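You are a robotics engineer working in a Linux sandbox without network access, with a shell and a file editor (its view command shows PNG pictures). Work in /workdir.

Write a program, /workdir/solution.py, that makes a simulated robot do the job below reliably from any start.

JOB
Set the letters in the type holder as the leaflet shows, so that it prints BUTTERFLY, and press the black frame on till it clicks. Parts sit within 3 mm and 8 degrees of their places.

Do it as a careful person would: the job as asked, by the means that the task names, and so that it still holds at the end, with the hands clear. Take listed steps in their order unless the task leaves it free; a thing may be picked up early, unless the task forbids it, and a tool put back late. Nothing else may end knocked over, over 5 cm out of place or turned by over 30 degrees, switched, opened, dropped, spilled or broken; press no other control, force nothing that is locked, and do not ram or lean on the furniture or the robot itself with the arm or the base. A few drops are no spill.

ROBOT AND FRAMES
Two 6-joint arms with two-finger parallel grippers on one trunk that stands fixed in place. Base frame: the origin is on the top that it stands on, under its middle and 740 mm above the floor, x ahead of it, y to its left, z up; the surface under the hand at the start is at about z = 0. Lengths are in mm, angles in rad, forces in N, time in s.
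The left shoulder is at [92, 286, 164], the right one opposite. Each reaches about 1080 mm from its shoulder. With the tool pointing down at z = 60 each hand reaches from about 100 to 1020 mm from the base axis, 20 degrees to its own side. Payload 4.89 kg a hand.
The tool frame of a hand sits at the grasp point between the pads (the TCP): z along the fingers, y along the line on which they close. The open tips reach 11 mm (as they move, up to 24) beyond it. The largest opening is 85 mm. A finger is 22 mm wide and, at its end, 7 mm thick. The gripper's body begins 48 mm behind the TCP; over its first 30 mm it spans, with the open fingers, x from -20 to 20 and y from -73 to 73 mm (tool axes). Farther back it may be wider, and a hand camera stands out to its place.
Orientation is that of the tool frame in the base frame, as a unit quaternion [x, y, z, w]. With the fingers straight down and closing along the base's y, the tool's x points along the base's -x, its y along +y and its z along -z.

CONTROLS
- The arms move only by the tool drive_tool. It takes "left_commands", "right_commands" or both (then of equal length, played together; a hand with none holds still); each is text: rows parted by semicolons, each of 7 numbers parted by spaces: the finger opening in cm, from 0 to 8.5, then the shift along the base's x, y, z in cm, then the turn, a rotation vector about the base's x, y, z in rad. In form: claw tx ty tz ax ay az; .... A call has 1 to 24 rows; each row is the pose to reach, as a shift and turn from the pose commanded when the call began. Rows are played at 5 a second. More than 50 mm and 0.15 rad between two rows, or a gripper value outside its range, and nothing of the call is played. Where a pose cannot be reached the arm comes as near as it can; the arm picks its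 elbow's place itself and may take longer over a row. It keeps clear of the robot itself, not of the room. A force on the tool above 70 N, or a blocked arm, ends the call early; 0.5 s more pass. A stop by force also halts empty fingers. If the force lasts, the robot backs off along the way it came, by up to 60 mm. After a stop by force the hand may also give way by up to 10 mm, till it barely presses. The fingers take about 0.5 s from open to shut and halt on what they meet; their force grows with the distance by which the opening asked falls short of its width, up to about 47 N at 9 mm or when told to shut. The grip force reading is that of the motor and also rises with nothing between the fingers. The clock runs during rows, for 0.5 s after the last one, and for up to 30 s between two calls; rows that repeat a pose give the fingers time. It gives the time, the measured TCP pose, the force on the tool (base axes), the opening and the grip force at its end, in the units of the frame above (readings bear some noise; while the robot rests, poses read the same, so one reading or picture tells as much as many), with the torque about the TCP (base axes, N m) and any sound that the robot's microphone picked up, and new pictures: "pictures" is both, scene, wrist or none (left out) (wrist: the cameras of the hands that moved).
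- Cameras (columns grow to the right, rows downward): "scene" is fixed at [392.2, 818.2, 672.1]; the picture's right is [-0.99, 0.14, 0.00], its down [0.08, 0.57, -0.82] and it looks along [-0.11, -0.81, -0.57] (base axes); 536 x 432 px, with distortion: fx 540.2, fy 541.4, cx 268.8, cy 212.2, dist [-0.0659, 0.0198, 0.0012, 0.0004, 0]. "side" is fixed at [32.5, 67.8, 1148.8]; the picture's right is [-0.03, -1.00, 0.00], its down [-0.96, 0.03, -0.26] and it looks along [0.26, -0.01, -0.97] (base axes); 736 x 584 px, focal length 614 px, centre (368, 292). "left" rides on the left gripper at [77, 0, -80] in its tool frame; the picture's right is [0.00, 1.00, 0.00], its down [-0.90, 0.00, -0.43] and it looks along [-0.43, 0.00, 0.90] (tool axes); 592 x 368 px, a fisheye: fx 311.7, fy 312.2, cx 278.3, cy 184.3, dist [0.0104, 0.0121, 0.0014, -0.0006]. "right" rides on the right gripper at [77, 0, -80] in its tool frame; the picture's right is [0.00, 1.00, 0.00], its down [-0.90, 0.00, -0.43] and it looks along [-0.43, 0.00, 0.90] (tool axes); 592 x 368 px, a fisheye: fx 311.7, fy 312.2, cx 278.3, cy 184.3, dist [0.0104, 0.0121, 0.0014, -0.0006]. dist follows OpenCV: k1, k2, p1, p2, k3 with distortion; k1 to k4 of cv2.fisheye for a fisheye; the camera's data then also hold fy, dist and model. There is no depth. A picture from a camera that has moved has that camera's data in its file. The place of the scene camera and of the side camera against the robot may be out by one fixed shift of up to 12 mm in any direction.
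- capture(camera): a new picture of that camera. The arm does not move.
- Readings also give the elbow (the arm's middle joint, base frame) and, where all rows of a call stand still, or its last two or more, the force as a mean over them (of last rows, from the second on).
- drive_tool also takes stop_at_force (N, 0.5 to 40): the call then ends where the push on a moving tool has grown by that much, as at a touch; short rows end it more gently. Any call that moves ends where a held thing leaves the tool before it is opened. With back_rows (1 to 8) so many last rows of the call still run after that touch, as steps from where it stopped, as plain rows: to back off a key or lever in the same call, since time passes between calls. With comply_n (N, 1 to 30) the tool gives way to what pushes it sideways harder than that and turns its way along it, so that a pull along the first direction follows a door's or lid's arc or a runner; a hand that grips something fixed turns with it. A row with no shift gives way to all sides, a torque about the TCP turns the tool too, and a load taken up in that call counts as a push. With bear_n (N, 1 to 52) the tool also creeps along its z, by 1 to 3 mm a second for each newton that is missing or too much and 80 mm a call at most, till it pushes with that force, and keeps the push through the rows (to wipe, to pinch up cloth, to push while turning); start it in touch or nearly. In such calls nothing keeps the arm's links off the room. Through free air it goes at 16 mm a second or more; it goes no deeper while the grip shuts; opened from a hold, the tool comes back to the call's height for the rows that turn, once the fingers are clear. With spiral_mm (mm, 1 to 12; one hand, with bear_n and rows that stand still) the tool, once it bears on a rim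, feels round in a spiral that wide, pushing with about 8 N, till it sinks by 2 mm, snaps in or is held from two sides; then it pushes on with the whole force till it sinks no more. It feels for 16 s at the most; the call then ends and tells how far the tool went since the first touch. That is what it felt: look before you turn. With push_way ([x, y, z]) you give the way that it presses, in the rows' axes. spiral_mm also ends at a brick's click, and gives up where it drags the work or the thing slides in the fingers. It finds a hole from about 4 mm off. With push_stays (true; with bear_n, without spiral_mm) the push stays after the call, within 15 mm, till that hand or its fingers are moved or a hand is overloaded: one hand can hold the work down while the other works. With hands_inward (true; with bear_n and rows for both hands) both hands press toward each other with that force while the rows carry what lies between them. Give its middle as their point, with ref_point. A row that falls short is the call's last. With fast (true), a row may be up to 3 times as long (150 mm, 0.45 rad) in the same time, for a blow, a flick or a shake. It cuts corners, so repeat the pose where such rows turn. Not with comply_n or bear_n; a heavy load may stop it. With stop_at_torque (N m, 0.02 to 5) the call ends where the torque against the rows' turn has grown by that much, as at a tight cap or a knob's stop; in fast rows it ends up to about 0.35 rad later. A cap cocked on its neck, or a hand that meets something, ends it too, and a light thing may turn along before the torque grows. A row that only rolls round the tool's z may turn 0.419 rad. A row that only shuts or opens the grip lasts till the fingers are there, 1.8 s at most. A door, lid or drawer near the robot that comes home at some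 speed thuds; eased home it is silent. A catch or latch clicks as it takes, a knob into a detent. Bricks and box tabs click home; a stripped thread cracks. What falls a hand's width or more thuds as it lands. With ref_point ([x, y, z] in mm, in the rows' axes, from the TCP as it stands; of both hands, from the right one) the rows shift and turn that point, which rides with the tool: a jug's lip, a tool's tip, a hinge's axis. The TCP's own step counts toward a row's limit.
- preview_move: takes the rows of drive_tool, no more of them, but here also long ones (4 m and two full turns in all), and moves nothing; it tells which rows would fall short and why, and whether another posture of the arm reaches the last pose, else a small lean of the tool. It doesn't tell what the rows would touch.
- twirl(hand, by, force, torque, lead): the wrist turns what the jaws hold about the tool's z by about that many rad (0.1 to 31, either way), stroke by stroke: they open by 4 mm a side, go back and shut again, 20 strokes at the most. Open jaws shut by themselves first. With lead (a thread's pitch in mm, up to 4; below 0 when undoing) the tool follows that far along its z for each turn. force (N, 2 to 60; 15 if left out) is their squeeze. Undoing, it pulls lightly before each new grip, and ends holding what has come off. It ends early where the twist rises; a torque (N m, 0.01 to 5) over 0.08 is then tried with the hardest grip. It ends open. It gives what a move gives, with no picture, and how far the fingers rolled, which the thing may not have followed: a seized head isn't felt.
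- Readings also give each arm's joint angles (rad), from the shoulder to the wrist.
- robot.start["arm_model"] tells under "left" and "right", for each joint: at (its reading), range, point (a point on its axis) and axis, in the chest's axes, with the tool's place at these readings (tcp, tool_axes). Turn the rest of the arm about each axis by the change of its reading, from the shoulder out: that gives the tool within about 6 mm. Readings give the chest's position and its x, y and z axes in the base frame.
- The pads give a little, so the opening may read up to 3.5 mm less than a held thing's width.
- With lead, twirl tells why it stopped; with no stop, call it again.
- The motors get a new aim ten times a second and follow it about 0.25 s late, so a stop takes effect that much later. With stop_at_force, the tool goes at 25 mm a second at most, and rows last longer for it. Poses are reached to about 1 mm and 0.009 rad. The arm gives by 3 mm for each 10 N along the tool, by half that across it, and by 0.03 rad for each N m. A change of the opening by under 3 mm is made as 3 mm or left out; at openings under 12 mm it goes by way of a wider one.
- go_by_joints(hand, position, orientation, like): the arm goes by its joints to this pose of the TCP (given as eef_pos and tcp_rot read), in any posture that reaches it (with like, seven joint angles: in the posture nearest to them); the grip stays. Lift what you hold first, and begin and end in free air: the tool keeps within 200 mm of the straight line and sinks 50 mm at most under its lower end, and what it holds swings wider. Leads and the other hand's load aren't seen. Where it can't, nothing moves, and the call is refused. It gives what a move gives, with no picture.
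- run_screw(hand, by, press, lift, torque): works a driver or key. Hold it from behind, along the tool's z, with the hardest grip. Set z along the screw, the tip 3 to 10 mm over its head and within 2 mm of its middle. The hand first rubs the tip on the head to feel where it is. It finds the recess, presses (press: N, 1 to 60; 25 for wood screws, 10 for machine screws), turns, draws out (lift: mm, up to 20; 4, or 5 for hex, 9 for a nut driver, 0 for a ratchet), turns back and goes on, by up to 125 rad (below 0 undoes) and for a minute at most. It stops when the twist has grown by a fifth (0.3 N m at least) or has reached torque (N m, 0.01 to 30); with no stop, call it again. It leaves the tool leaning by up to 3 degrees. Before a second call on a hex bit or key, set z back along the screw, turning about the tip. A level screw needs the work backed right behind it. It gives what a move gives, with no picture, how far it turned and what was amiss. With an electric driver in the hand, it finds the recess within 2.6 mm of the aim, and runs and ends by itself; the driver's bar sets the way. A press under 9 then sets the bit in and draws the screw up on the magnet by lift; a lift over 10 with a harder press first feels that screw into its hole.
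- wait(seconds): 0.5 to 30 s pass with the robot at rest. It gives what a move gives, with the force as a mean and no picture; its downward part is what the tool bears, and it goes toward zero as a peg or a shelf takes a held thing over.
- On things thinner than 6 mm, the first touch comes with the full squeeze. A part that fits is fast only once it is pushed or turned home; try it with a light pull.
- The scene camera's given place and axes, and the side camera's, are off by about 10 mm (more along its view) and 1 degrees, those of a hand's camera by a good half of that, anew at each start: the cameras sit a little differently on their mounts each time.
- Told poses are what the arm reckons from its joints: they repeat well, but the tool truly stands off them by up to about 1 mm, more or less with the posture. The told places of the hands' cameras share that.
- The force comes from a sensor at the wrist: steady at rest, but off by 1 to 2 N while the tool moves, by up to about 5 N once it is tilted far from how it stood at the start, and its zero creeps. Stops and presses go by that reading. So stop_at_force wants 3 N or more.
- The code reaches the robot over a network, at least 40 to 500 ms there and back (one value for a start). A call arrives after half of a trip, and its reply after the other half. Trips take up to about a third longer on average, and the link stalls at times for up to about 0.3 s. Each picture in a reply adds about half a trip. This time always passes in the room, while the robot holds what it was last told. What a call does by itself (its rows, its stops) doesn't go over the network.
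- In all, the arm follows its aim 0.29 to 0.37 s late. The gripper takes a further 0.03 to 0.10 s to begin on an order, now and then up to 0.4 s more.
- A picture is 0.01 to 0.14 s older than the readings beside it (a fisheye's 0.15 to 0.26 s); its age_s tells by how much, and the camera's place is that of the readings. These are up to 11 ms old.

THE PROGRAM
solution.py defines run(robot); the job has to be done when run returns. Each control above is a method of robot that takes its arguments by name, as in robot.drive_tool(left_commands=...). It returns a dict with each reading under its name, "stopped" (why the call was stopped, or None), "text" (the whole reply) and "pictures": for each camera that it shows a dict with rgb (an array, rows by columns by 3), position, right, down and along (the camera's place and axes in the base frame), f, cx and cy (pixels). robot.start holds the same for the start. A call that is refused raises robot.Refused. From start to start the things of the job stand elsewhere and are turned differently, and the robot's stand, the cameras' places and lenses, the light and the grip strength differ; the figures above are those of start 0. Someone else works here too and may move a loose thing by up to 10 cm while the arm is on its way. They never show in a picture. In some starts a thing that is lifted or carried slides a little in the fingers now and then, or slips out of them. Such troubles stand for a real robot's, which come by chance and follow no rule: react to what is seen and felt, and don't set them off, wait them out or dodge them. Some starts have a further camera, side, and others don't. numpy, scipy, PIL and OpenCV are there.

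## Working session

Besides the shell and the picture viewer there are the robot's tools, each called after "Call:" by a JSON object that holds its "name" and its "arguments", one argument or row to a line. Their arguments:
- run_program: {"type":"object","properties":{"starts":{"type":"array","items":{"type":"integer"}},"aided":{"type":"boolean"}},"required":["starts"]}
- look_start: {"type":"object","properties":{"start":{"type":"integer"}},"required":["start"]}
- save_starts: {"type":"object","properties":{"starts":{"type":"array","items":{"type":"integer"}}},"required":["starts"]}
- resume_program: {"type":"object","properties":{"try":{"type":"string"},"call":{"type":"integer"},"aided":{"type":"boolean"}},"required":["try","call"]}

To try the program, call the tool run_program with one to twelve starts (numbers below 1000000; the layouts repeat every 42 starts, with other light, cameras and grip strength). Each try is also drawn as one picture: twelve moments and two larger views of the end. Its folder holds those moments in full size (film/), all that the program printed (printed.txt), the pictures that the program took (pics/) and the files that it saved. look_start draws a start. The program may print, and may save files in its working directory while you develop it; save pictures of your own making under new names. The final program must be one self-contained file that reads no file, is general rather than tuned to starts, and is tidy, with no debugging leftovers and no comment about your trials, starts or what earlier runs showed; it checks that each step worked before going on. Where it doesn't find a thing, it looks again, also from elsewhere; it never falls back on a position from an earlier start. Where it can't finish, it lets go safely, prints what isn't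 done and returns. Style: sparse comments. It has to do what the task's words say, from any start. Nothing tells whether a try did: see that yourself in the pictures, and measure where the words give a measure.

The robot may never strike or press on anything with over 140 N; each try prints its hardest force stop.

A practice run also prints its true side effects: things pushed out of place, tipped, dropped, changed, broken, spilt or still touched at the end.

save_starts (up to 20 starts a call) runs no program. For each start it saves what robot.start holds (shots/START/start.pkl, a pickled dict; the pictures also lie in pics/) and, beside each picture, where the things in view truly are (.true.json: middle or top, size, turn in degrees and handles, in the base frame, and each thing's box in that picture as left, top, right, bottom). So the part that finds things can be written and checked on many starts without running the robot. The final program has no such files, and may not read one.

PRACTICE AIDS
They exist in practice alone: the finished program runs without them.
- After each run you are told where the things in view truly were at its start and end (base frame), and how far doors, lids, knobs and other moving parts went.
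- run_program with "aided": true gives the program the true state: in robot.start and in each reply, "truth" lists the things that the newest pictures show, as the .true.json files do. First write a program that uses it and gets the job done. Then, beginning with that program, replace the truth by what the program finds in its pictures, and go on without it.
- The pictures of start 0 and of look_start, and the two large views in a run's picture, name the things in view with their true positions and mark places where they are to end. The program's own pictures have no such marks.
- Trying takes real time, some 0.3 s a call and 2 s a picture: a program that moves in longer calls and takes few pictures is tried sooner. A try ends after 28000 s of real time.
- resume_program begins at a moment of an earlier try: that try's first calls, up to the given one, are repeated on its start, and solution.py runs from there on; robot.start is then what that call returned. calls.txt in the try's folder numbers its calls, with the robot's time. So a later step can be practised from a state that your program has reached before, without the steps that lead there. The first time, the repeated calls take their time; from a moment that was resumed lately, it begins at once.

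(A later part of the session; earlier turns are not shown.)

```bash
cd /workdir && cat src/d_shapes.py src/e_cell.py src/g_fit.py
```

```text
# ---------------------------------------------------------------- models of the things

PITCH = 17.2
HOLDER_TOP, POCKET_FLOOR, BOARD_TOP, FRAME_REST = 32, 21.7, 8, 17
HALF_HEIGHT = 15.5
ANY, BRASS, WOOD, DARK = (0, 0, 0), (0.5, 0.85, 0), (0.7, 0, -0.7), (0.58, 0.58, 0.58)


def edge(a, b, spacing, colour=ANY):
    """Points along an edge: place, direction, and the change of colour from its left to its right."""
    a, b = np.array(a, float), np.array(b, float)
    count = max(2, round(norm(b - a) / spacing))
    share = 0.06 + 0.88 * (np.arange(count) + 0.5) / count
    return np.hstack([a + np.outer(share, b - a), np.tile([*unit(b - a), *colour], (count, 1))])


def outline(x, y, z, spacing, colour=ANY, middle=0):
    """A level rectangle; the ends of a long one get more points."""
    corners = np.array([(-x, -y, z), (x, -y, z), (x, y, z), (-x, y, z)]) + middle * X
    return np.vstack([edge(corners[i - 1], corners[i], spacing / (1 + 2 * (x > 3 * y and i % 2 == 0)), colour) for i in range(4)])


def ends(x, y, z, spacing, colour=ANY):
    return np.vstack([edge((side * x, -side * y, z), (side * x, side * y, z), spacing, colour) for side in (1, -1)])


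def uprights(x, y, low, high, spacing):
    return np.vstack([edge((a, b, low), (a, b, high), spacing) for a, b in grid([-x, x], [-y, y])])


class Shape:
    def __init__(self, edges, boxes):
        self.edges, self.boxes = np.vstack([np.zeros((0, 9)), *edges]), boxes


def pocket_x(index):
    return (4 - index) * PITCH


# A stamp's z points to its rubber face, its y to the top of its letter; the origin is its middle.
STAMP = Shape([outline(7, 11.95, -15.2, 4), outline(7, 11.95, -6.5, 4), uprights(6.9, 11.9, -15.5, -6.5, 4),
               uprights(6.85, 8.9, -6.5, 13, 4), outline(6.7, 8.6, 14.2, 3)],
              Boxes.spanning((-7, 7, -12, 12, -15.5, -6.5), (-6.8, 6.8, -8.7, 8.7, -6.5, 14.2)))
HOLDER = Shape([outline(83.95, 23.3, HOLDER_TOP, 6), ends(84, 21, POCKET_FLOOR, 3), ends(84.8, 21, 2.4, 3, DARK)]
               + [outline(7.7, 12.85, 30.9, 5, BRASS, pocket_x(i)) for i in range(9)],
               Boxes.spanning((-85, 85, -28, 28, 0, 20), (-84, 84, -23.2, 23.2, 20, 31)))
BOARD = Shape([outline(124.5, 114.5, BOARD_TOP, 7, WOOD)], Boxes.spanning((-130, 130, -120, 120, 0, BOARD_TOP)))
BOARD_RIM = Shape([BOARD.edges, outline(130, 120, BOARD_TOP, 7), outline(130, 120, 0, 7)], BOARD.boxes)
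FRAME = Shape([outline(83.9, 20.9, 7.85, 4), outline(76.6, 10, 7.85, 4), outline(83.9, 20.8, 0, 5)],
              Boxes.spanning((-84, 84, -21, -10, 0, 7.9), (-84, 84, 10, 21, 0, 7.9),
                             (-84, -76.5, -10, 10, 0, 7.9), (76.5, 84, -10, 10, 0, 7.9)))
LEAFLET = Shape([edge((0, 210, 0), (0, -210, 0), 8), edge((0, -210, 0), (50, -210, 100), 8), edge((50, 210, 100), (0, 210, 0), 8)],
                Boxes.spanning((0, 300, -210, 210, -3, 297)).at(turn(Y, 0.464)))
TABLE_END = edge((0, -200, 0), (0, 200, 0), 5)
WALL = Shape([TABLE_END], Boxes.spanning((5, 300, -1500, 1500, 0, 1200)))
SHELF = Shape([TABLE_END], Boxes.spanning((5, 600, -1500, 1500, 0, 280), (15, 600, -1500, -110, 0, 1200)))
ACROSS, HALF_TURN = turn(Z, -np.pi / 2), turn(Z, np.pi)


LEVEL = np.array([30, 30, 0.1, 0.001, 0.001, 0.5])
NEARLY_LEVEL = np.array([30, 30, 1, 0.004, 0.004, 0.5])
LOOSE = np.array([30, 30, 3, 0.15, 0.15, 0.5])
ANYHOW = np.array([30, 30, 12, 0.1, 0.1, 0.5])
HELD = np.array([2, 2, 1, 0.04, 0.04, 0.02])


class Thing:
    def __init__(self, shape, T=pose(), slack=LEVEL):
        self.shape, self.pose, self.expected, self.slack = shape, T, T, slack
        self.failed = set()

    @property
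    def boxes(self):
        return self.shape.boxes.at(self.pose)

    @property
    def middle(self):
        return place(self.pose)


# ---------------------------------------------------------------- moving among the things

TABLE = Boxes.spanning((-900, 900, -900, 900, -100, 0))
TRANSIT_GAP, SELF_GAP, LEAST_SELF_GAP = 18, 32, 12
BEARINGS = (0.7, 1.4, 0, -0.5)


def parked(bearing=BEARINGS[0]):
    """Joint angles of an arm that stands up out of the way."""
    return np.array([bearing, -0.05, 0.55, 0.5, np.pi / 2, 0])


class Cell:
    """Both arms and what they must keep clear of. One arm works while the other is parked."""

    def __init__(self, robot):
        self.left, self.right = self.arms = Arm(robot, 'left'), Arm(robot, 'right')
        self.things, self.holder, self.unseen = [], None, np.zeros((0, 3))
        self.load = Boxes()

    def other(self, arm):
        return self.left if arm is self.right else self.right

    def obstacles(self, but=()):
        return sum((thing.boxes for thing in self.things if thing not in but), TABLE)

    def boards(self):
        return sum((thing.boxes for thing in self.things if thing.shape is BOARD), Boxes())

    def support(self, points):
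        """Height of the table or the board under each point."""
        return BOARD_TOP * (self.boards().distance(points * [1, 1, 0] + Z) < 0)

    def is_parked(self, arm):
        return abs(arm.joints - parked())[1:5].max() < 0.05

    def freedom(self, arm, poses, idle=None):
        """The arm's room to the robot itself. The other arm has the joint angles idle, or else stays as it is."""
        return arm.freedom(arm.solve(poses), POLE + self.other(arm).links(idle))

    def strain(self, arm, poses, idle):
        """A cost for coming close to the robot itself."""
        return np.maximum(0, SELF_GAP - self.freedom(arm, poses, idle)) / 16

    def clearance(self, arm, poses, opening, but=(), idle=None):
        """At each pose, the arm's room to the things and to the robot itself."""
        gap, freedom = np.full(len(poses), -1e3), self.freedom(arm, poses, idle)
        free = freedom > -25
        if free.any():
            obstacles = self.obstacles(but)
            gap[free] = (hand_boxes(opening) + self.load).gap_to(obstacles, poses[free])
            _, trunk, hand = arm.chain(arm.solve(poses[free]))
            for a, b, radius in trunk[4:5] + hand[:2]:
                gap[free] = np.minimum(gap[free], obstacles.distance(np.stack([a, b])).min(0) - radius - 10)
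        return np.stack([gap, freedom], -1)

    def room(self, arm, poses, opening, but=(), idle=None):
        """The arm's room to the things at each pose; far below zero where it cannot go."""
        gap, freedom = self.clearance(arm, poses, opening, but, idle).T
        return np.where(freedom > LEAST_SELF_GAP, gap, -1e3)

    def leg(self, arm, a, b, opening, need):
        """A clear path between two sets of joint angles: straight if it can be, else as the joints go."""
        ends = place(arm.chain(np.array([a, b]))[0])
        count = int(max(norm(ends[1] - ends[0]) / 7, abs(b - a).sum() / 0.03)) + 2
        share = np.linspace(0, 1, count)[:, None]
        swung = arm.chain(a + share * (b - a))[0]
        for path in pose(ends[0] + share * (ends[1] - ends[0]), swung[:, :3, :3]), swung:
            if abs(np.diff(arm.solve(path), axis=0)).max() < 0.12:
                if (self.clearance(arm, path[1:-1:2], opening) >= need).all():
                    return path[1:]
        return None

    def route(self, arm, goal, opening, margin):
        """The quickest chain of clear paths to the goal, by way of raised poses."""
        ends = np.array([arm.aim, goal])
        raised = [pose(height * Z) @ end for end in ends for height in (50, 150)]
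        raised += [end @ pose(-90 * Z) for end in ends]
        hubs = pose(grid([300, 440], [-420 * arm.sign, -200 * arm.sign, 40 * arm.sign], [220, 360]), DOWN[:3, :3])
        nodes = arm.solve(np.concatenate([ends, raised, hubs]))
        nodes[-len(hubs):, 5] = nodes[:2, 5].mean()
        poses = arm.chain(nodes)[0]
        need = np.minimum(self.clearance(arm, poses, opening) - [1, 3], [TRANSIT_GAP, margin])
        usable = [i for i in range(len(nodes)) if i < 2 or (need[i] >= [TRANSIT_GAP, need[:2, 1].min()]).all()]
        time = np.maximum(norm(place(poses)[:, None] - place(poses), axis=-1) / 230, abs(nodes[:, None] - nodes).max(-1) / 0.7)
        reached, queue = {0: []}, [(time[0, i] + time[i, 1] + 0.3 * (i != 1), time[0, i], 0, i) for i in usable[1:]]
        heapq.heapify(queue)
        while queue and 1 not in reached and need[1].min() > -4:
            _, spent, a, b = heapq.heappop(queue)
            path = None if b in reached else self.leg(arm, nodes[a], nodes[b], opening, np.minimum(need[a], need[b]))
            if path is not None:
                reached[b] = reached[a] + [path]
                for c in usable:
                    if c not in reached:
                        total = spent + 0.3 + time[b, c]
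                        heapq.heappush(queue, (total + time[c, 1] + 0.3 * (c != 1), total, b, c))
        return reached.get(1)

    def passable(self, arm, paths):
        return self.freedom(arm, np.concatenate(paths)).min() > SELF_GAP + 10 or arm.confirms(paths)

    def travel(self, arm, goal, opening=None, onward=(), **options):
        """Take the hand to a pose through free air, provided that it can go on from there along the onward paths."""
        opening = arm.opening if opening is None else opening
        for margin in SELF_GAP, 2 * SELF_GAP, 0:
            legs = self.route(arm, goal, max(opening, arm.gap), margin)
            if legs and self.passable(arm, [*legs, *onward]):
                stopped = None
                for path in legs:
                    stopped = stopped or arm.follow(path, opening, **(options if path is legs[-1] else {}))
                if not stopped:
                    return
                if stopped != 'fell short':
                    raise Trouble(stopped)
        raise NoWay('no clear way for the arm')

    def rise(self, arm, height=120):
        if place(arm.aim)[2] < height:
            arm.withdraw((height - place(arm.aim)[2]) * Z)

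    def park(self, arm, joints):
        if abs(arm.joints - joints)[:5].max() > 0.05:
            self.travel(arm, arm.chain(np.append(joints[:5], np.clip(arm.joints[5], -1.5, 1.5)))[0])

    def snap(self, arm):
        """The picture that came with the arm's last reply, or a new one."""
        pictures = arm.reply.get('pictures') or {}
        if arm.side not in pictures:
            pictures = arm.robot.capture(camera=arm.side)['pictures']
        return View(arm, pictures[arm.side], POLE + arm.links()[:5] + self.other(arm).links())

    def look(self, point, distance, towards=Z, within=2, arms=None, right=None):
        """Take a picture of a point from within an angle of the given side; None where no arm can."""
        leans = np.array([(0, 0, 0)] + [lean * np.array([np.cos(t), np.sin(t), 0]) for lean in (0.25, 0.5, 0.75, 1)
                                        for t in np.arange(12) * np.pi / 6])
        leans = leans[rot(leans)[:, :, 2] @ unit(towards) > np.cos(within)]
        sights = (pose(point, rot(leans))[:, None] @ DOWN @ turn(Z, np.arange(12) * np.pi / 6)).reshape(-1, 4, 4)
        variants = [(1, 0, 0), (1.3, 0, 1.5), (1.1, 0.5, 1.2), (1.1, -0.5, 1.2)]
        cameras = np.concatenate([sights @ pose(-far * distance * Z) @ turn(Y, aside) @ turn(X, -0.13) for far, aside, _ in variants])
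        poses, eyes = cameras @ inv(MOUNT), place(cameras)
        wish = 9 * np.arccos(np.clip(unit(eyes - point) @ unit(towards), -1, 1)) + np.repeat(np.array(variants)[:, 2], len(sights))
        if right is not None:
            wish += 9 * (1 - cameras[:, :3, 0] @ right)
        options = []
        for arm in arms or self.arms:
            joints, opening = arm.solve(poses), self.sight_opening(arm)
            cost = wish + abs(joints - arm.joints).max(-1) + norm(place(poses) - place(arm.tcp), axis=-1) / 300
            cost += 2 * (not self.is_parked(self.other(arm))) + 2 * self.strain(arm, poses, parked())
            fine = self.room(arm, poses, opening, idle=parked()) > TRANSIT_GAP
            for a, b, radius in POLE + arm.chain(joints)[1] + self.other(arm).links(parked()):
                fine &= segment_distance(a, b, eyes, point + 0 * eyes) > radius - 15
            options += [(cost[i], i, arm.sign, arm) for i in np.flatnonzero(fine)]
        for _, i, _, arm in sorted(options)[:4]:
            self.park(self.other(arm), parked())
            try:
                self.travel(arm, poses[i], self.sight_opening(arm), hold=2, pictures='wrist')
                return self.snap(arm)
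            except NoWay:
                continue
        return None

    def sight_opening(self, arm):
        return arm.opening if len(self.load.poses) else WIDE


# ---------------------------------------------------------------- fitting models to pictures

def visible_edges(shape, T, view, boxes=Boxes()):
    """Points, directions and colours of those edge points that the view shows of a shape at pose T."""
    points, directions = apply(T, shape.edges[:, :3]), shape.edges[:, 3:6] @ T[:3, :3].T
    seen = view.shows(points, shape.boxes.grown(-0.25).at(T) + boxes)
    seen[seen] = ~view.is_known(*view.trace(points[seen], directions[seen]))
    return points[seen], directions[seen], shape.edges[seen, 6:]


def direction_bin(normals):
    return np.round(np.arctan2(normals[..., 1], normals[..., 0]) * BINS / np.pi).astype(int) % BINS


def search(shape, poses, shifts, views, reach):
    """How well the edges show, for each pose moved by each of the shifts. The shifts have to be small."""
    total, count = np.zeros((len(poses), len(shifts))), np.zeros(len(poses))
    middle = place(poses).mean(0)
    for view in views:
        points, directions = apply(poses, shape.edges[:, :3]), shape.edges[:, 3:6] @ np.swapaxes(poses[:, :3, :3], 1, 2)
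        eyes = apply(inv(poses), view.eye[None])
        seen = view.shows(points) & ~shape.boxes.grown(-0.25).hide(shape.edges[None, :, :3], eyes)
        uv, normals = view.trace(points, directions)
        maps = view.evidence(reach)
        bins = direction_bin(normals)
        moves = (view.project(middle + shifts) - view.project(middle)).astype(np.float32)
        for i in np.flatnonzero(seen.any(1)):
            u, v = (np.clip(uv[i, seen[i], k, None].astype(np.float32) + moves[:, k] + 1.5, 0, view.size[k] + 1).astype(int)
                    for k in (0, 1))
            total[i] += maps[bins[i, seen[i], None], v, u].sum(0)
        count += seen.sum(1)
    return total / (count[:, None] + 0.15 * len(shape.edges))


def sweep(shape, rests, positions, views, screen):
    """The best of the poses that a shape takes when each resting pose is carried to each of the positions."""
    edges = shape.edges[::1 + len(shape.edges) // 130]
    scores = np.zeros((len(rests), len(positions)))
    for view, (i, rest) in itertools.product(views, enumerate(rests)):
        uv, normals = view.trace(apply(rest, edges[:, :3]) + positions[:, None], edges[:, 3:6] @ rest[:3, :3].T)
        u, v = np.moveaxis(np.clip(uv + 1.5, 0, view.size + 1).astype(int), -1, 0)
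        scores[i] += view.evidence(3)[direction_bin(normals), v, u].mean(1)
    scores *= ~screen.hide(positions, views[0].eye)
    i, j = np.unravel_index(np.argmax(scores), scores.shape)
    return pose(positions[j]) @ rests[i]


def fit(things, views, reaches, boxes=Boxes(), arms=()):
    """Move the things, and the camera mounts of the given arms, until the models' edges lie on the pictures'.

    Each thing is drawn to its expected pose as firmly as its slack says. Tells the share of edge points that match.
    """
    slack = np.concatenate([thing.slack for thing in things] + [MOUNT_SLACK] * len(arms))
    for reach in reaches:
        rows, misses, trust = [], [], []
        for (i, thing), view in itertools.product(enumerate(things), views):
            points, directions, colours = visible_edges(thing.shape, thing.pose, view, boxes)
            uv, normals = view.trace(points, directions)
            miss, contrast = view.find_edges(uv, normals, colours, reach)
            slope = 100 * dot(view.project(points[:, None] + 0.01 * np.eye(3)) - uv[:, None], normals[:, None])
            row = np.zeros((len(points), len(slack) // 6, 6))
            row[:, i] = np.hstack([slope, np.cross(points - thing.middle, slope)])
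            if view.arm in arms:
                axes = view.camera[:3, :3]
                row[:, len(things) + arms.index(view.arm)] = -np.hstack([slope @ axes, np.cross(points - view.eye, slope) @ axes])
            rows.append(row.reshape(-1, len(slack)))
            misses.append(miss)
            trust.append(np.clip((contrast - 0.15) / 0.6, 0, 1))
        rows, misses, trust = np.vstack(rows), np.concatenate(misses), np.concatenate(trust)
        pull = np.concatenate([offset(thing.pose, thing.expected) for thing in things] + [-offset(pose(), arm.mount) for arm in arms])
        left = misses
        for scale in np.maximum(0.8, reach / np.linspace(1.2, 4, 6)):
            weighted = rows.T * trust / (1 + (left / scale) ** 2) ** 2
            step = np.linalg.solve(weighted @ rows + np.diag(slack ** -2), weighted @ misses + pull / slack ** 2)
            left = misses - rows @ step
        steps = step.reshape(-1, 6)
        for thing, step in zip(things, steps):
            thing.pose = displaced(thing.pose, step)
        for arm, step in zip(arms, steps[len(things):]):
            arm.mount = arm.mount @ twist(step)
    return (trust * np.exp(-left ** 2)).sum() / (len(trust) + 10)


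def locate(shape, around, spread, swing, views, step=5, heights=(0,), slack=LEVEL, boxes=Boxes(), screen=Boxes()):
    """Find a level thing within so many mm and rad of a pose, but not behind the screen. Tells how well it matches, too."""
    size = np.ptp(shape.edges[:, :2], axis=0).max()
    positions = place(around) + grid(*(np.arange(-(s // step), s // step + 1) * step for s in spread), heights)
    angles = np.linspace(-swing, swing, 2 * int(swing * size / step / 2.5) + 1)
    thing = Thing(shape, sweep(shape, turn(Z, angles) @ pose(R=around[:3, :3]), positions, views, screen), slack)
    return thing, fit([thing], views, (4, 3, 2, 2), boxes)


def calibrate(arm, thing, views):
    """Work out how the camera sits on the hand from several views of a thing. Tells how well they then agree."""
    arm.mount, start, points = pose(), thing.pose, thing.shape.edges[::5, :3]
    sightings = [locate(thing.shape, start, (39, 39), 0.06, [view], 3, np.arange(-24, 25, 6), LEVEL + 12 * np.eye(6)[2])[0] for view in views]
    seen = [view.project(apply(sighting.pose, points)) for view, sighting in zip(views, sightings)]

    def misses(v):
        arm.mount, thing.pose = twist(v[:6]), displaced(start, v[6:])
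        return np.concatenate([(view.project(apply(thing.pose, points)) - uv).ravel() / 4 for view, uv in zip(views, seen)]
                              + [v[:6] / MOUNT_SLACK, offset(thing.pose, thing.expected) / thing.slack])

    misses(least_squares(misses, np.zeros(12), x_scale=np.tile(MOUNT_SLACK, 2)).x)
    return fit([thing], views, (3, 2, 1.5), arms=[arm])
```

```bash
cd /workdir && cat src/i_stamps.py
```

```text
# ---------------------------------------------------------------- finding and reading the stamps

STEM, BOWL = [(-4.1, -7), (-4.1, 7)], [(-4.1, 5.6), (1.4, 5.6), (3.1, 4.8), (3.8, 2.7), (3, 0.4), (1.3, -0.6), (-4.1, -0.6)]
STROKES = {
    'A': [[(-4.4, -7), (0, 6.8), (4.4, -7)], [(-2.6, -2.3), (2.6, -2.3)]],
    'B': [STEM, [(-4.1, 5.6), (1.3, 5.6), (2.9, 4.9), (3.5, 3.2), (2.8, 1.3), (1.2, 0.4), (-4.1, 0.4)],
          [(1.2, 0.4), (3.3, -0.7), (4.1, -2.7), (3.3, -4.8), (1.4, -5.6), (-4.1, -5.6)]],
    'E': [STEM, [(-4.1, 5.6), (6, 5.6)], [(-4.1, 0.3), (3.6, 0.3)], [(-4.1, -5.6), (6, -5.6)]],
    'F': [STEM, [(-4.1, 5.6), (6, 5.6)], [(-4.1, -0.2), (3.6, -0.2)]],
    'L': [STEM, [(-4.1, -5.6), (6, -5.6)]],
    'P': [STEM, [(-4.1, 5.6), (1.4, 5.6), (3.3, 4.7), (4.1, 2.4), (3.2, -0.1), (1.3, -1), (-4.1, -1)]],
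    'R': [STEM, BOWL, [(0.7, -0.8), (4.2, -7)]],
    'T': [[(0, -7), (0, 5.6)], [(-6, 5.6), (6, 5.6)]],
    'U': [[(-4.1, 7), (-4.1, -2), (-3.2, -4.4), (-1.2, -5.6), (1.2, -5.6), (3.2, -4.4), (4.1, -2), (4.1, 7)]],
    'V': [[(-4.4, 7), (0, -6.8), (4.4, 7)]],
    'Y': [[(-4.4, 7), (0, -0.6), (4.4, 7)], [(0, -0.6), (0, -7)]]}
LETTERS = sorted(STROKES)
FACE_GRID = grid(np.linspace(-7.6, 7.6, 39), np.linspace(-9.2, 9.2, 47), [0])
# Where a letter reads the right way round: the rubber face, seen from within, and the label on the front.
FACES = [(pose([0, 0, 15], np.diag([-1, 1, 1])), 1), (pose([0, -9, 5.7], np.column_stack([X, Z, -Y])), 0.76)]


def ink(strokes):
    """Distance from a letter's outline over FACE_GRID; below zero on the letter."""
    beside = np.min([segment_distance(np.array([*a, 0.]), np.array([*b, 0.]), FACE_GRID, FACE_GRID + 1e-3)
                     for stroke in strokes for a, b in zip(stroke, stroke[1:])], 0) - 1.03
    return np.maximum(beside, (abs(FACE_GRID[:, :2]) - [5.2, 6.6]).max(1)).reshape(39, 47).astype(np.float32)


def lettered(distance):
    """The shape of a stamp with the edges of its letter."""
    outward = np.dstack([*np.gradient(distance, 0.4), 0 * distance]).reshape(-1, 3)
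    on = np.flatnonzero((abs(distance.ravel()) < 0.2) & (norm(outward, axis=1) > 0.95))[::5]
    points = apply(FACES[0][0], FACE_GRID[on] - distance.reshape(-1, 1)[on] * outward[on])
    return Shape([STAMP.edges, np.hstack([points, np.cross(Z, outward[on] * [-1, 1, 1]), np.tile(DARK, (len(on), 1))])], STAMP.boxes)


GLYPHS = [blur(np.clip(ink(STROKES[letter]), -0.2, 0.2), 1.3)[4:-4, 4:-4] for letter in LETTERS]
LETTERED = {letter: lettered(ink(STROKES[letter])) for letter in LETTERS}


def read_letter(T, views, boxes):
    """How like each letter a stamp at pose T looks."""
    likeness, total = np.zeros(len(LETTERS)), 0
    for view, (face, scale) in itertools.product(views, FACES):
        points, eye = apply(T @ face, scale * FACE_GRID), apply(inv(T @ face), view.eye)
        detail = scale * view.focal[0] * eye[2] / dot(eye, eye)
        if eye[2] > 0.3 * norm(eye) and view.shows(points.reshape(39, 47, 3)[6::13, 7::16], boxes).all():
            patch = sample(view.tone, view.project(points).reshape(39, 47, 2)) @ np.float32([0.5, 0.35, 0.15])
            likeness += detail ** 3 * np.array([cv2.matchTemplate(patch, g, cv2.TM_CCOEFF_NORMED).max() for g in GLYPHS])
            total += detail ** 3
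    return likeness / max(total, 0.1)


PLAIN = np.vstack([grid([-7, 7], [-4.5, 0, 4.5], [-11, -2, 3, 8]), grid([-3, 3], [-12, 12], [-11]),
                   grid([-3, 3], [-7, 0, 7], [-15.5]), grid([-3, 3], [9], [-2, 3, 8])])


def resemblance(T, views, boxes):
    """How far the views bear out a stamp at pose T: edges where it has them, and plain wood between them."""
    hits, count, flaws = 0, 10, []
    body, rim = STAMP.boxes.grown(-0.25).at(T), apply(T, STAMP.edges[:, :3])
    for view in views:
        points, directions, colours = visible_edges(STAMP, T, view, boxes)
        miss, contrast = view.find_edges(*view.trace(points, directions), colours, 2)
        facing = rim[~body.hide(rim, view.eye)]
        hits += np.clip((contrast / view.noise - 1.5) / 2.5, 0, 1) @ np.exp(-miss ** 2)
        count += (2 * len(points) + len(facing)) / 3
        plain = apply(T, PLAIN)
        inner = norm(view.project(plain)[:, None] - view.project(facing), axis=-1).min(1) > 3.5
        plain = plain[inner & view.shows(plain, body + boxes)]
        strength = sample(cv2.dilate(view.filtered()[1], disc(1)), view.project(plain))
        flaws += list(0.7 * np.maximum(strength - 0.05, 0) + 0.4 * (view.chroma(plain) @ [1, -1] < 0.15))
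    return hits / count - sum(flaws) / (len(flaws) + 3)


class Stamp(Thing):
    def __init__(self, T, slack):
        super().__init__(STAMP, T, slack)
        self.letter, self.match, self.likeness, self.looks = None, 0, 0, 0

    def name(self, letter):
        self.letter, self.shape = letter, LETTERED.get(letter, STAMP)

    def flip(self):
        self.pose, self.expected = self.pose @ HALF_TURN, self.expected @ HALF_TURN

    def study(self, views, boxes):
        """Fit the pose, read the letter and with it tell the front from the back."""
        fit([self], views, (3, 2, 1.5), boxes)
        readings = np.array([read_letter(self.pose @ flip, views, boxes) for flip in (pose(), HALF_TURN)])
        flipped, best = np.unravel_index(np.argmax(readings), readings.shape)
        self.likeness = readings.max()
        if flipped:
            self.flip()
        if self.likeness > 0.72:
            self.name(LETTERS[best])
            fit([self], views, (2, 1.5), boxes)
        self.match = resemblance(self.pose, views, boxes)

    @property
    def merit(self):
        return self.match + max(0, self.likeness - 0.65) - 0.04 * (self.slack is not LEVEL)

    def is_at(self, other, within=7):
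        return norm(self.middle - other.middle) < within and self.pose[:3, 2] @ other.pose[:3, 2] > 0.85

    def renew(self):
        """Forget what went wrong at its old place, and let its letter be read again."""
        self.failed, self.looks, self.likeness, self.slack = set(), 0, min(self.likeness, 0.75), LEVEL

    def inherit(self, earlier):
        """Keep what was learnt about the same stamp before."""
        self.failed, self.looks = earlier.failed, earlier.looks
        if earlier.letter and (not self.letter or self.likeness < min(0.8, earlier.likeness)):
            if self.pose[:3, 1] @ earlier.pose[:3, 1] < 0:
                self.flip()
            self.name(earlier.letter)
            self.likeness = earlier.likeness


RESTS = np.array([turn(Z, yaw) @ rest for rest, span in ((UPRIGHT, np.pi), (UPSIDE_DOWN, np.pi), (ON_BROAD_SIDE[0], 2 * np.pi),
                                                         (ON_NARROW_SIDE[0], 2 * np.pi)) for yaw in np.arange(0, span, np.pi / 15)])


def floors(cell, point):
    """The planes that a stamp near this point may rest on: the table, a board, or the slope over a board's edge."""
    around = grid(np.arange(-24, 25, 4), np.arange(-24, 25, 4), [0])
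    around = around[norm(around, axis=1) < 25]
    heights = cell.support(point + around)
    planes = [(pose([*point[:2], height]), LEVEL) for height in set(heights)]
    if len(planes) > 1:
        planes.append((pose([*point[:2], 4.3]) @ turn(unit(np.cross(heights @ around, Z)), 0.35), LOOSE))
    if cell.holder.boxes.distance(np.array([*point[:2], HOLDER_TOP])) < 8:
        planes += [(pose([*point[:2], height]), LOOSE) for height in (POCKET_FLOOR, HOLDER_TOP)]
    return planes


def views_of(point, views, boxes, most=4):
    around = point + grid([-8, 0, 8], [-8, 0, 8], [4])
    showing = [view for view in views if view.shows(around, boxes, 12).mean() > 0.65]
    showing.sort(key=lambda view: norm(view.eye - point))
    return [view for view in showing[:most] if norm(view.eye - point) < 1.7 * norm(showing[0].eye - point)]


def examine(cell, point, views, boxes, earlier=None):
    """The stamp that best explains what the views show near a point; in doubt, the one seen there earlier."""
    shifts = grid(np.arange(-12, 13, 1.5), np.arange(-12, 13, 1.5), [0])
    guesses = []
    for plane, slack in floors(cell, point):
        scores = search(STAMP, plane @ RESTS, shifts, views, 2)
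        guesses += [(row.max(), pose(shifts[row.argmax()]) @ plane @ rest, slack) for row, rest in zip(scores, RESTS)]
    stamps = []
    for _, T, slack in sorted(guesses, key=lambda guess: -guess[0]):
        if len(stamps) < 6 and not any(slack is s.slack and abs(place(T) - s.middle).max() < 3 and
                                       abs(T[:3, :3].T @ s.pose[:3, :3]).diagonal().min() > 0.95 and T[:3, 2] @ s.pose[:3, 2] > 0
                                       for s in stamps):
            stamps.append(Stamp(T, slack))
    if earlier:
        stamps.append(Stamp(earlier.pose, earlier.slack))
    for stamp in stamps:
        stamp.study(views, boxes)
        stamp.match -= 0.3 * (boxes.distance(stamp.middle) < 4) + 0.12 * (stamp.boxes.gap_to(cell.boards(), pose()[None])[0] < -5)
    return max(stamps, key=lambda stamp: stamp.merit + 0.05 * bool(earlier and stamp.is_at(earlier, 3)))


def busy_spots(cell, centre, spread, views, boxes):
    """Points around which the views show many edges, the busiest first; and points that no view shows."""
    axes = [np.arange(c - s, c + s, 4) for c, s in zip(centre, spread)]
    points = grid(*axes, [16])
    points[:, 2] += cell.support(points)
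    total, weight = np.zeros(len(points)), np.zeros(len(points))
    free = boxes.distance(points) > 5
    for view in views:
        distance = norm(points - view.eye, axis=1)
        near = free & (distance < 330)
        near[near] = view.shows(points[near], boxes + view.fingers.grown(7), 12)
        total[near] += view.clutter(points[near], 15) * (200 / distance[near]) ** 3
        weight[near] += (200 / distance[near]) ** 3
    busy, spots = total / (weight + 0.05), []
    while busy.max() > 2.2:
        spots.append(points[busy.argmax()])
        busy[norm(points - spots[-1], axis=1) < 18] = 0
    return spots, points[free & (weight < 0.3)]


def find_stamps(cell, spots, views, boxes, earlier=None):
    """The stamps that the views show at these spots, apart from the known things in the boxes."""
    found = [examine(cell, earlier.middle, views, boxes, earlier)] if earlier else []
    for spot in spots:
        others = sum((stamp.boxes for stamp in found if stamp.merit > 0.6), boxes)
        some = views_of(spot, views, boxes)
        if some and others.distance(spot) > (5 if cell.holder.boxes.distance(spot) < 20 else 8):
            found.append(examine(cell, spot, some, others))
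    kept = []
    merits = [stamp.merit + 0.08 * bool(earlier and stamp.is_at(earlier, 3)) for stamp in found]
    for merit, stamp in sorted(zip(merits, found), key=lambda pair: -pair[0]):
        if merit > 0.45 and sum((other.boxes for other in kept), boxes).distance(stamp.middle) > 6:
            if stamp.boxes.gap_to(sum((other.boxes for other in kept), Boxes()), pose()[None]) > -2.5:
                kept.append(stamp)
    return kept
```

```bash
cd /workdir && cat src/j_scene.py; cat dev_log.py t19.py ed.py odd.sh nn.sh
```

```text
# ---------------------------------------------------------------- keeping track of the table

class Scene(Cell):
    """The cell, with what the cameras have found in it."""

    def __init__(self, robot):
        super().__init__(robot)
        self.frame = self.frame_home = self.leaflet = self.clutter = None
        self.seated, self.leads, self.outskirts = [], [], []
        self.unknown = Thing(Shape([], Boxes.spanning((0, 750, -700, 700, 0, 70), (690, 900, -900, 900, 0, 1200))))
        self.ends = {self.right: Thing(WALL, ACROSS @ pose(570 * X)), self.left: Thing(SHELF, inv(ACROSS) @ pose([570, -900, 0]))}
        self.slope = Thing(Shape([], (LEAFLET.boxes.grown(260 * Y)).at(pose(390 * X))))
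        self.things = [self.unknown, self.slope, *self.ends.values()]

    @property
    def stamps(self):
        return [thing for thing in self.things if isinstance(thing, Stamp) and thing not in self.seated]

    def in_the_way(self, but=()):
        """The things that may hide others."""
        some = [self.holder, self.frame, self.leaflet] + self.seated + self.stamps
        return sum((thing.boxes for thing in some if thing in self.things and thing not in but), Boxes())

    def replace(self, old, new):
        self.things = [thing for thing in self.things if thing is not old] + [new] * (new is not None)
        return new

    def discount_fixtures(self, view):
        fixtures = [(BOARD_RIM if thing.shape is BOARD else LEAFLET, thing.pose) for thing in self.things if thing.shape in (BOARD, LEAFLET)]
        for points, directions, _ in [visible_edges(shape, T, view) for shape, T in fixtures]:
            view.discount(points, directions)

    def overview(self, arm, x, y):
        view = self.look(np.array([x, y, 0.]), 400, arms=[arm], right=Y)
        if view is None:
            raise Trouble('the table cannot be seen')
        return view

    def find_holder(self, arm):
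        for x, y in (330, 0), (260, -100), (260, 100):
            view = self.overview(arm, x, y)
            holder, match = locate(HOLDER, pose([x - 50, y, 0]) @ ACROSS, (160, 200), 0.5, [view], 5, (-12, 0, 12), LEVEL + 12 * np.eye(6)[2])
            if match > 0.5:
                ray = holder.middle + HOLDER_TOP * Z - view.eye
                return Thing(HOLDER, pose(-ray * holder.middle[2] / ray[2]) @ holder.pose), view
        raise Trouble('the holder is not to be seen')

    def calibrate(self, arm):
        """Find the holder and, from several views of it, how the arm's camera sits."""
        for attempt in range(3):
            if attempt or self.holder is None:
                holder, self.survey_view = self.find_holder(arm)
                self.holder = self.replace(self.holder, holder)
            views = [self.look(self.holder.middle + 16 * Z, 190 + 15 * attempt, arms=[arm], right=right)
                     for right in (Y, arm.sign * X, -arm.sign * X)]
            if all(views) and calibrate(arm, self.holder, views) > 0.5:
                return views
        raise Trouble('the views of the holder do not agree')

    def find_surroundings(self, arm):
        """The board and the table's end on one side, and whatever else lies about there."""
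        x, y, _ = self.holder.middle
        for shift in 0, 70, -70:
            view = self.overview(arm, x + 30 - abs(shift), y - (320 + shift) * arm.sign)
            board, match = locate(BOARD, pose([x + 50, y - 245 * arm.sign, 0]), (130, 130), 0.4, [view], 6)
            if match > 0.3:
                self.things.append(board)
                break
        around = pose([x, y, 0]) @ turn(Z, -arm.sign * np.pi / 2) @ pose(650 * X)
        end, match = locate(self.ends[arm].shape, around, (0, 130), 0, [view], 3)
        self.replace(self.ends[arm], end if match > 0.3 else Thing(end.shape, around @ pose(-60 * X)))
        return view

    def find_clutter(self, views):
        """Mark everything large that is neither bare table nor known."""
        xs, ys = np.arange(130, 700, 10), np.arange(-750, 750, 10)
        points = grid(xs, ys, [5])
        known = sum((thing.boxes for thing in self.things), Boxes()).grown(12)
        odd = np.zeros(len(points), np.uint8)
        for view in views:
            seen = view.shows(points, known) & (norm(points - view.eye, axis=1) < 600)
            colours = view.chroma(points[seen])
            odd[seen] |= (colours - np.median(colours, 0)) @ [0.7, 0.7] > 0.25
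        odd = cv2.morphologyEx(odd.reshape(len(xs), -1), cv2.MORPH_CLOSE, disc(1))
        odd = cv2.morphologyEx(odd, cv2.MORPH_OPEN, np.ones((3, 3)))
        spans = []
        for (mask, height), i in itertools.product([(odd, 20), (cv2.erode(odd, disc(2)), 50)], range(0, len(xs), 2)):
            runs = np.flatnonzero(np.diff(mask[i:i + 2].max(0), prepend=0, append=0)).reshape(-1, 2)
            spans += [(xs[i] - 5, xs[i] + 15, ys[a] - 5, ys[b - 1] + 5, 0, height) for a, b in runs]
        self.clutter = self.replace(self.clutter, Thing(Shape([], Boxes.spanning(*spans))))

    def tour(self, arm):
        """Views of one side of the table."""
        stops = [(170, 170), (170, 340), (0, 340), (0, 170), (-170, 340), (-170, 170), (170 * arm.sign, 0)]
        x, y, _ = self.holder.middle
        views = [self.look(np.array([max(110, x + dx), y - dy * arm.sign, 15]), 235, 1e-3 * X + Z, 0.6, [arm]) for dx, dy in stops]
        return [view for view in views if view]

    def survey(self):
        for arm in self.arms:
            self.rise(arm, 350)
        views, wide = [], []
        for arm in self.right, self.left:
            views += self.calibrate(arm)
            if arm is self.right:
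                self.leaflet, match = locate(LEAFLET, pose(self.holder.middle + 200 * X), (120, 120), 0.2, [self.survey_view], 6)
                if match > 0.25:
                    self.slope.pose = self.leaflet.pose @ pose(-390 * X)
            wide.append(self.find_surroundings(arm))
            views += self.tour(arm)
        boards = [thing for thing in self.things if thing.shape is BOARD]
        fit([self.holder] + boards, views + wide, (3, 2, 2, 1.5), arms=self.arms)
        self.leaflet, match = locate(LEAFLET, pose((self.holder.middle - self.leaflet.middle) * Y) @ self.leaflet.pose, (0, 120), 0, views, 3)
        if match > 0.25:
            self.replace(self.slope, self.leaflet)
        self.find_frame(wide[:1], views)
        self.replace(self.unknown, Thing(WALL, self.leaflet.pose @ pose(180 * X)))
        self.find_clutter(wide + views)
        self.unseen = self.scan(views, self.holder.middle, (330, 470))

    def find_frame(self, wide, near):
        around = pose(self.holder.middle + [130, -260, FRAME_REST]) @ ACROSS
        frame, match = locate(FRAME, around, (150, 180), 0.6, wide, screen=self.leaflet.boxes)
        near = views_of(frame.middle, near, Boxes())
        if near:
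            frame, match = locate(FRAME, frame.pose, (10, 16), 0.04, near, 2)
        if match > 0.3:
            self.frame, self.frame_home = self.replace(self.frame, frame), frame.pose

    def seat(self, index):
        return self.holder.pose @ pose([pocket_x(index), 0, POCKET_FLOOR + HALF_HEIGHT])

    def frame_seat(self):
        return self.holder.pose @ pose(HOLDER_TOP * Z)

    def follow_holder(self, view, spread, swing, hidden=Boxes()):
        """Measure the holder anew, and carry its stamps along. Tells whether it was seen."""
        guesses = [pose(self.holder.middle * [1, 1, 0]) @ turn(Z, yaw(self.holder.pose))]
        hidden = hidden + self.in_the_way([self.holder] + self.seated)
        if spread:
            guesses.append(locate(HOLDER, guesses[0], (spread, spread), swing, [view], 2 + spread / 50, boxes=hidden)[0].pose)
        best, least = None, 0.38 if spread else 0.25
        for T in guesses:
            holder, change = Thing(HOLDER, T, NEARLY_LEVEL), T @ inv(self.holder.pose)
            match = fit([holder], [view], (3, 2, 1.5), sum((stamp.boxes.at(change) for stamp in self.seated), hidden))
            note('holder', match, offset(self.holder.pose, holder.pose))  # dev
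            if match > least:
                best, least = holder, match + 0.03
        if best:
            self.holder = self.replace(self.holder, best)
            for index, stamp in enumerate(self.seated):
                stamp.pose = self.seat(index)
        return best is not None

    def recover_holder(self, arm):
        for shift in 0 * Y, 90 * Y, -90 * Y:
            view = self.look(self.holder.middle + shift + 30 * Z, 260, arms=[arm])
            if view and self.follow_holder(view, 130, 0.8):
                return
        raise Trouble('the holder is not to be seen')

    def follow_frame(self, views):
        """Measure the frame anew, close to where it is thought to be. Tells whether it was seen."""
        frame, match = locate(FRAME, self.frame.pose, (12, 12), 0.05, views, 2, slack=self.frame.slack, boxes=self.in_the_way([self.frame]))
        note('frame', match, offset(self.frame.pose, frame.pose))  # dev
        if match > 0.4:
            frame.failed = self.frame.failed
            self.frame = self.replace(self.frame, frame)
        return match > 0.4

    def sight_frame(self, hint):
        """Find the frame where it was last seen, or else near the hint, or anywhere on that side. Gives a view of it."""
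        if hint is None and self.frame:
            view = self.look(self.frame.middle, 230)
            if view and self.follow_frame([view]):
                return view
            hint = self.frame.middle
        self.frame = self.replace(self.frame, None)
        places = [] if hint is None else [hint, hint + 90 * Y, hint - 90 * Y]
        for point in places + list(self.holder.middle + grid([90, -90], [-280, -140, 0, 140], [0])):
            point = point * [1, 1, 0]
            view = self.look(point, 300)
            if view:
                rough, match = locate(FRAME, pose(point) @ ACROSS, (126, 126), np.pi / 2, [view], 6, (4, 20, 42), ANYHOW,
                                      self.in_the_way([self.holder]), self.leaflet.boxes)
                note('frame search', match, rough.middle)  # dev
                closer = match > 0.3 and self.look(rough.middle, 210, unit(rough.pose[:3, 0]) * 0.3 + Z)
                if closer and self.settle_frame(rough, [view, closer]):
                    self.search_at(self.frame.middle)
                    return closer
        raise Trouble('the frame is not to be seen')

    def settle_frame(self, rough, views):
        """Work out what the frame lies on, or else how it leans. Tells whether the views bear that out."""
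        ray, boxes = rough.middle - views[0].eye, self.in_the_way()
        heading = yaw(rough.pose @ HALF_TURN if rough.pose[:3, 0] @ self.holder.pose[:3, 0] < 0 else rough.pose)
        fits = [locate(FRAME, pose(rough.middle + ray * (height - rough.middle[2]) / ray[2]) @ turn(Z, heading), (39, 39), 0.08, views, 3, boxes=boxes)
                for height in (0, BOARD_TOP, FRAME_REST, HOLDER_TOP, POCKET_FLOOR + 2 * HALF_HEIGHT)]
        for start, _ in sorted(fits, key=lambda pair: -pair[1])[:2]:
            frame = Thing(FRAME, start.pose, ANYHOW)
            match = fit([frame], views, (6, 4, 3, 2, 2), boxes) - 0.06
            fits.append((Thing(FRAME, frame.pose, HELD), match))
        frame, match = max(fits, key=lambda pair: pair[1])
        note('frame settled', np.array([m for _, m in fits]), frame.middle)  # dev
        if match > 0.4:
            self.frame = self.replace(None, frame)
            self.frame_home = frame.pose if self.frame_home is None else self.frame_home
        return match > 0.4

    def scan(self, views, centre, spread, earlier=None):
        """Add the stamps that the views show around a point. Tells which places they leave unseen."""
        boxes = self.in_the_way()
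        for view in views:
            self.discount_fixtures(view)
        busy, unseen = busy_spots(self, centre, spread, views, boxes)
        clutter = self.clutter.boxes
        found = find_stamps(self, [spot for spot in busy if clutter.distance(spot * [1, 1, 0]) > 0], views, boxes, earlier)
        self.things += [stamp for stamp in found if stamp.merit > 0.6 or clutter.distance(stamp.middle) > 25 or earlier and stamp.is_at(earlier, 3)]
        return unseen

    def miss(self, point):
        """Note that a stamp has left this place."""
        self.leads.append(point)
        self.outskirts += list(point + grid([-100, 100], [-100, 100], [0]))

    def review(self, stamp, view):
        """Look for a stamp where it is thought to be, and for new ones around it. Gives None if it is gone."""
        shown = view.shows(apply(stamp.pose, STAMP.edges[:, :3]), self.in_the_way([stamp])).mean()
        if shown < 0.4:
            return stamp
        self.things.remove(stamp)
        known = self.stamps
        self.scan([view], stamp.middle, (60, 60), stamp)
        near = [new for new in self.stamps if new not in known and norm(new.middle - stamp.middle) < 20]
        for new in near:
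            if shown < 0.75 and new.is_at(stamp, 3):
                return self.replace(new, stamp)
            if new.is_at(stamp):
                new.inherit(stamp)
                return new
        if shown < 0.75 and not near:
            return self.replace(None, stamp)
        if stamp.merit > 0.55 and not near:
            self.miss(stamp.middle)
        return None

    def inspect(self, stamp):
        """One more look at a stamp whose letter is in doubt: first from above, then at its rubber face."""
        stamp.looks += 1
        if stamp.looks == 1:
            view = self.look(stamp.middle, 160)
            if view:
                self.review(stamp, view)
        elif tilt(stamp.pose) < 0.6 and not stamp.letter:
            self.things.remove(stamp)
        elif tilt(stamp.pose) < 2:
            view = self.look(stamp.middle, 150, stamp.pose[:3, 2] + 0.8 * Z, 0.45)
            if view:
                again = Stamp(stamp.pose, stamp.slack)
                again.study([view], self.in_the_way([stamp]))
                if again.letter:
                    again.inherit(stamp)
                    self.replace(stamp, again)

    def search_at(self, point):
        view = self.look(point * [1, 1, 0] + 15 * Z, 235)
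        if view:
            for stamp in self.stamps:
                if norm((stamp.middle - point)[:2]) < 110:
                    self.review(stamp, view)
            self.scan([view], point, (150, 150))
            self.unseen = self.unseen[(norm(self.unseen - point, axis=1) > 130) | ~view.shows(self.unseen, margin=15)]
        self.unseen = self.unseen[norm((self.unseen - point)[:, :2], axis=1) > 60]
        self.leads = [lead for lead in self.leads if norm((lead - point)[:2]) > 40]

    def blind_spot(self):
        """The middle of the largest patch of open table that no picture has shown."""
        points = self.unseen[::7]
        points = points[(points[:, 0] > 20) & (self.obstacles().distance(points) > 12)]
        for a, b, radius in POLE[:1] + self.left.links()[:1] + self.right.links()[:1]:
            points = points[norm((points - a)[:, :2], axis=1) > radius]
        counts = (norm(points[:, None] - points, axis=-1) < 70).sum(1)
        return points[counts.argmax()] if counts.max(initial=0) > 8 else None

    def candidates(self, letter):
        """Stamps that bear the letter, or may do so. The search goes on for as long as there are none."""
        tours = list(self.arms)
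        for _ in range(60):
            least = 0.55 if self.outskirts or any(stamp.merit > 0.55 and not stamp.letter and stamp.looks < 4 for stamp in self.stamps) else 0
            likely = [stamp for stamp in self.stamps if stamp.merit > least]
            named = [stamp for stamp in self.stamps if stamp.letter == letter]
            doubtful = [stamp for stamp in likely if stamp.likeness < 0.8 and stamp.looks < 2]
            unread = [stamp for stamp in likely if not stamp.letter and stamp.match > 0.48 and stamp.looks < 4]
            lying = [stamp for stamp in likely if stamp.letter and stamp.likeness < 0.88 and tilt(stamp.pose) > 0.6 and stamp.looks < 4]
            if self.leads:
                self.search_at(self.leads[-1])
            elif named:
                return named
            elif doubtful:
                self.inspect(max(doubtful, key=lambda stamp: stamp.merit - 0.1 * stamp.looks - bool(stamp.letter)))
            elif unread:
                return unread
            elif self.outskirts:
                self.search_at(self.outskirts.pop())
            elif lying:
                return lying
            elif self.blind_spot() is not None:
                self.search_at(self.blind_spot())
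            elif tours:
                arm = tours.pop()
                views = self.tour(arm)
                self.things = [thing for thing in self.things if thing not in self.stamps or not views_of(thing.middle, views, Boxes())]
                self.scan(views, self.holder.middle - 200 * arm.sign * Y, (330, 320))
            else:
                break
            note('search', letter, ' '.join('%s%d,%d:%.2f' % (s.letter or '?', *s.middle[:2], s.merit) for s in self.stamps if s.likeness < 0.85 or s.letter == letter))  # dev
        raise Trouble(f'no stamp {letter} is to be seen')



import pickle as _pk, time as _time, traceback as _tb
np.set_printoptions(suppress=True, precision=2, linewidth=200)
_notes = []; _tap = [None]
def note(*a):
    t = _tap[0]; clock = next((r['clock'] for _, _, r in t.log[::-1] if 'clock' in r), 0) if t else 0
    _notes.append('%d %.0fs ' % (len(t.log) - 1 if t else 0, clock) + ' '.join('%.2f' % x if isinstance(x, (float, np.floating)) else str(x) for x in a))
    open('notes.txt', 'w').write('\n'.join(_notes) + '\n')
def checkpoint(job, name):
    s = job.scene
    state = dict(things=[(type(t).__name__, next((k for k, v in globals().items() if v is t.shape), None), t.shape.boxes.poses, t.shape.boxes.halves,
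                          {k: v for k, v in vars(t).items() if k != 'shape'}, t in s.seated, t is s.holder, t is s.frame, t is s.leaflet) for t in s.things],
                 unseen=s.unseen, home=s.frame_home, mounts=[a.mount for a in s.arms], aims=[a.aim for a in s.arms], openings=[a.opening for a in s.arms], call=len(_tap[0].log) - 1)
    _pk.dump(state, open(f'state_{name}.pkl', 'wb'))
def restore(job, path):
    s = job.scene; st = _pk.load(open(path, 'rb')); s.things = []
    for cls, shape, P, H, d, seated, holder, frame, leaflet in st['things']:
        t = object.__new__(globals()[cls]); t.failed = set(); vars(t).update(d)
        t.shape = globals()[shape] if shape and cls == 'Thing' else Shape([], Boxes(P, H))
        if cls == 'Stamp':
            t.name(t.letter); t.slack = LEVEL if (t.slack == LEVEL).all() else t.slack
        s.things.append(t)
        if seated: s.seated.append(t)
        if holder: s.holder = t
        if frame: s.frame = t
        if leaflet: s.leaflet = t
    s.clutter = [t for t in s.things if not len(t.shape.edges)][-1]
    s.unseen = st.get('unseen', s.unseen); s.frame_home = st.get('home', s.frame and s.frame.pose)
    for a, m, aim, o in zip(s.arms, st['mounts'], st['aims'], st['openings']): a.mount, a.aim, a.opening = m, aim, o
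class _Tap:
    def __init__(s, r): s._r = r; s.log = [('start', {}, r.start)]
    def __getattr__(s, n):
        a = getattr(s._r, n)
        if n in ('start', 'Refused'): return a
        def f(*p, **k):
            rep = a(*p, **k); s.log.append((n, k, rep))
            if rep.get('stopped') and 'as much as was asked' not in rep['stopped']: note('STOP', rep['stopped'][:90])
            if rep.get('heard'): note('HEARD', rep['heard'])
            if 'out of reach' in rep.get('text', ''): note('SHORT', rep['text'].split('out of reach')[1][35:130])
            return rep
        return f
_run = run
def run(robot):
    t = _tap[0] = _Tap(robot); t0 = _time.time()
    try: _run(t)
    except Exception: note(_tb.format_exc()); print(_tb.format_exc()[-400:])
    finally:
        _pk.dump(t.log, open('log.pkl', 'wb')); print('calls', len(t.log), 'real', round(_time.time() - t0), 'cpu', round(_time.process_time()))
from dev import *
G={}; exec(source('abcdefgijk')+open('dev_log.py').read(),G); globals().update(G); G['note']=lambda *a:None
def load(r,st):
    L=pickle.load(open(f'runs/{r}/log.pkl','rb')); job=Job(FakeRobot(L[0][2])); restore(job,f'runs/{r}/state_{st}.pkl'); s=job.scene
    c=replay(G,f'runs/{r}')
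    for a,b in zip(c.arms,s.arms): a.mount=b.mount
    return L,job,s,{v.call:v for v in c.views}
def crop(v,p,th=None,s=3,w=130):
    im=draw(v,v.project(visible_edges(th.shape,th.pose,v)[0]) if th else [],s,r=7)
    return cv2.getRectSubPix(im,(w*3,w*3),tuple(map(float,v.project(np.array(p,float))*s)))
if __name__=='__main__':
    ims=[]
    L,job,s,V=load('020_start85','s'); B=[t for t in s.stamps if t.letter=='B'][0]; print(B.merit,B.likeness)
    for i in 33,35:
        v=V[i]; s.discount_fixtures(v); e=examine(s,B.middle,[v],s.in_the_way([B]),B); print(i,e.merit,e.match,e.likeness,e.middle,tilt(e.pose)); ims.append(crop(v,B.middle,e))
    for i in range(36,46):
        r=L[i][2]
        if 'left_eef_pos' in r: print(i,r['left_eef_pos'],r['left_force'],r['left_finger_gap'],str(r['stopped'])[:20])
    L,job,s,V=load('020_start86',7)
    v=V[max(k for k in V if k<=183)]; print(v.call); ims.append(crop(v,s.holder.middle+[0,30,30],s.holder,1.3))
    L,job,s,V=load('020_start87','s'); p=np.array([256,20,7.]); W=[v for k,v in V.items() if k<32]
    for v in W: s.discount_fixtures(v)
    boxes=s.in_the_way(s.stamps); some=views_of(p,W,boxes); print([v.call for v in some])
    e=examine(s,p,some,boxes); print(e.merit,e.middle,[(t.letter,t.middle.round().tolist(),round(float(t.merit),2)) for t in s.stamps if norm(t.middle-p)<90 or not t.letter])
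    sp,_=busy_spots(s,s.holder.middle,(330,470),W,boxes); print([q for q in sp if norm(q-p)<50])
    ims+=[crop(v,p,e) for v in some[:1]]
    for k,v in V.items():
        if k>31 and k<108 and views_of(p,[v],Boxes()) and norm(v.eye-p)<300: print(k,round(float(examine(s,p,[v],boxes).merit),2),round(float(examine(s,np.array([206,28,7.]),[v],boxes).merit),2),end='; ')
    ims+=[crop(V[k],p) for k in (34,44) if k in V][:2]
    mont(ims,3,'v/a.png')
def sub(f,a,b):
    s=open(f).read(); assert s.count(a)==1,(f,a,s.count(a)); open(f,'w').write(s.replace(a,b))
def between(f,a,b,new):
    s=open(f).read(); i=s.index(a); j=s.index(b,i) if b else len(s); open(f,'w').write(s[:i]+new+s[j:])
A,B,C,D,E,F,GF,I,J,K=['src/'+n+'.py' for n in 'a_geom b_arm c_view d_shapes e_cell f_grasp g_fit i_stamps j_scene k_job'.split()]
# only the unusual notes of the runs with this number
for d in runs/$1_*; do echo "== $(basename $d) $(head -c 150 $d/printed.txt | tr '\n' ' ')"; grep -E "survey|trouble|lost|STOP|SHORT|Trace|Error|left [0-9]|HEARD|down \([^0]|down \(0, [^0]" $d/notes.txt | grep -v "HEARD snap" | sed 's/  */ /g' | cut -c1-${2:-100} | head -${3:-12}; done
# brief notes of a run
grep -v -E "^[0-9]+ [0-9]+s (holder|hold|gap|seen|sits|down \(0, 0\) .* -?[0-3]\.[0-9 ]*\]$|put|press|frame 0)" runs/$1/notes.txt | sed 's/np.int64//; s/np.str_//; s/  */ /g' | cut -c1-${2:-150}
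```

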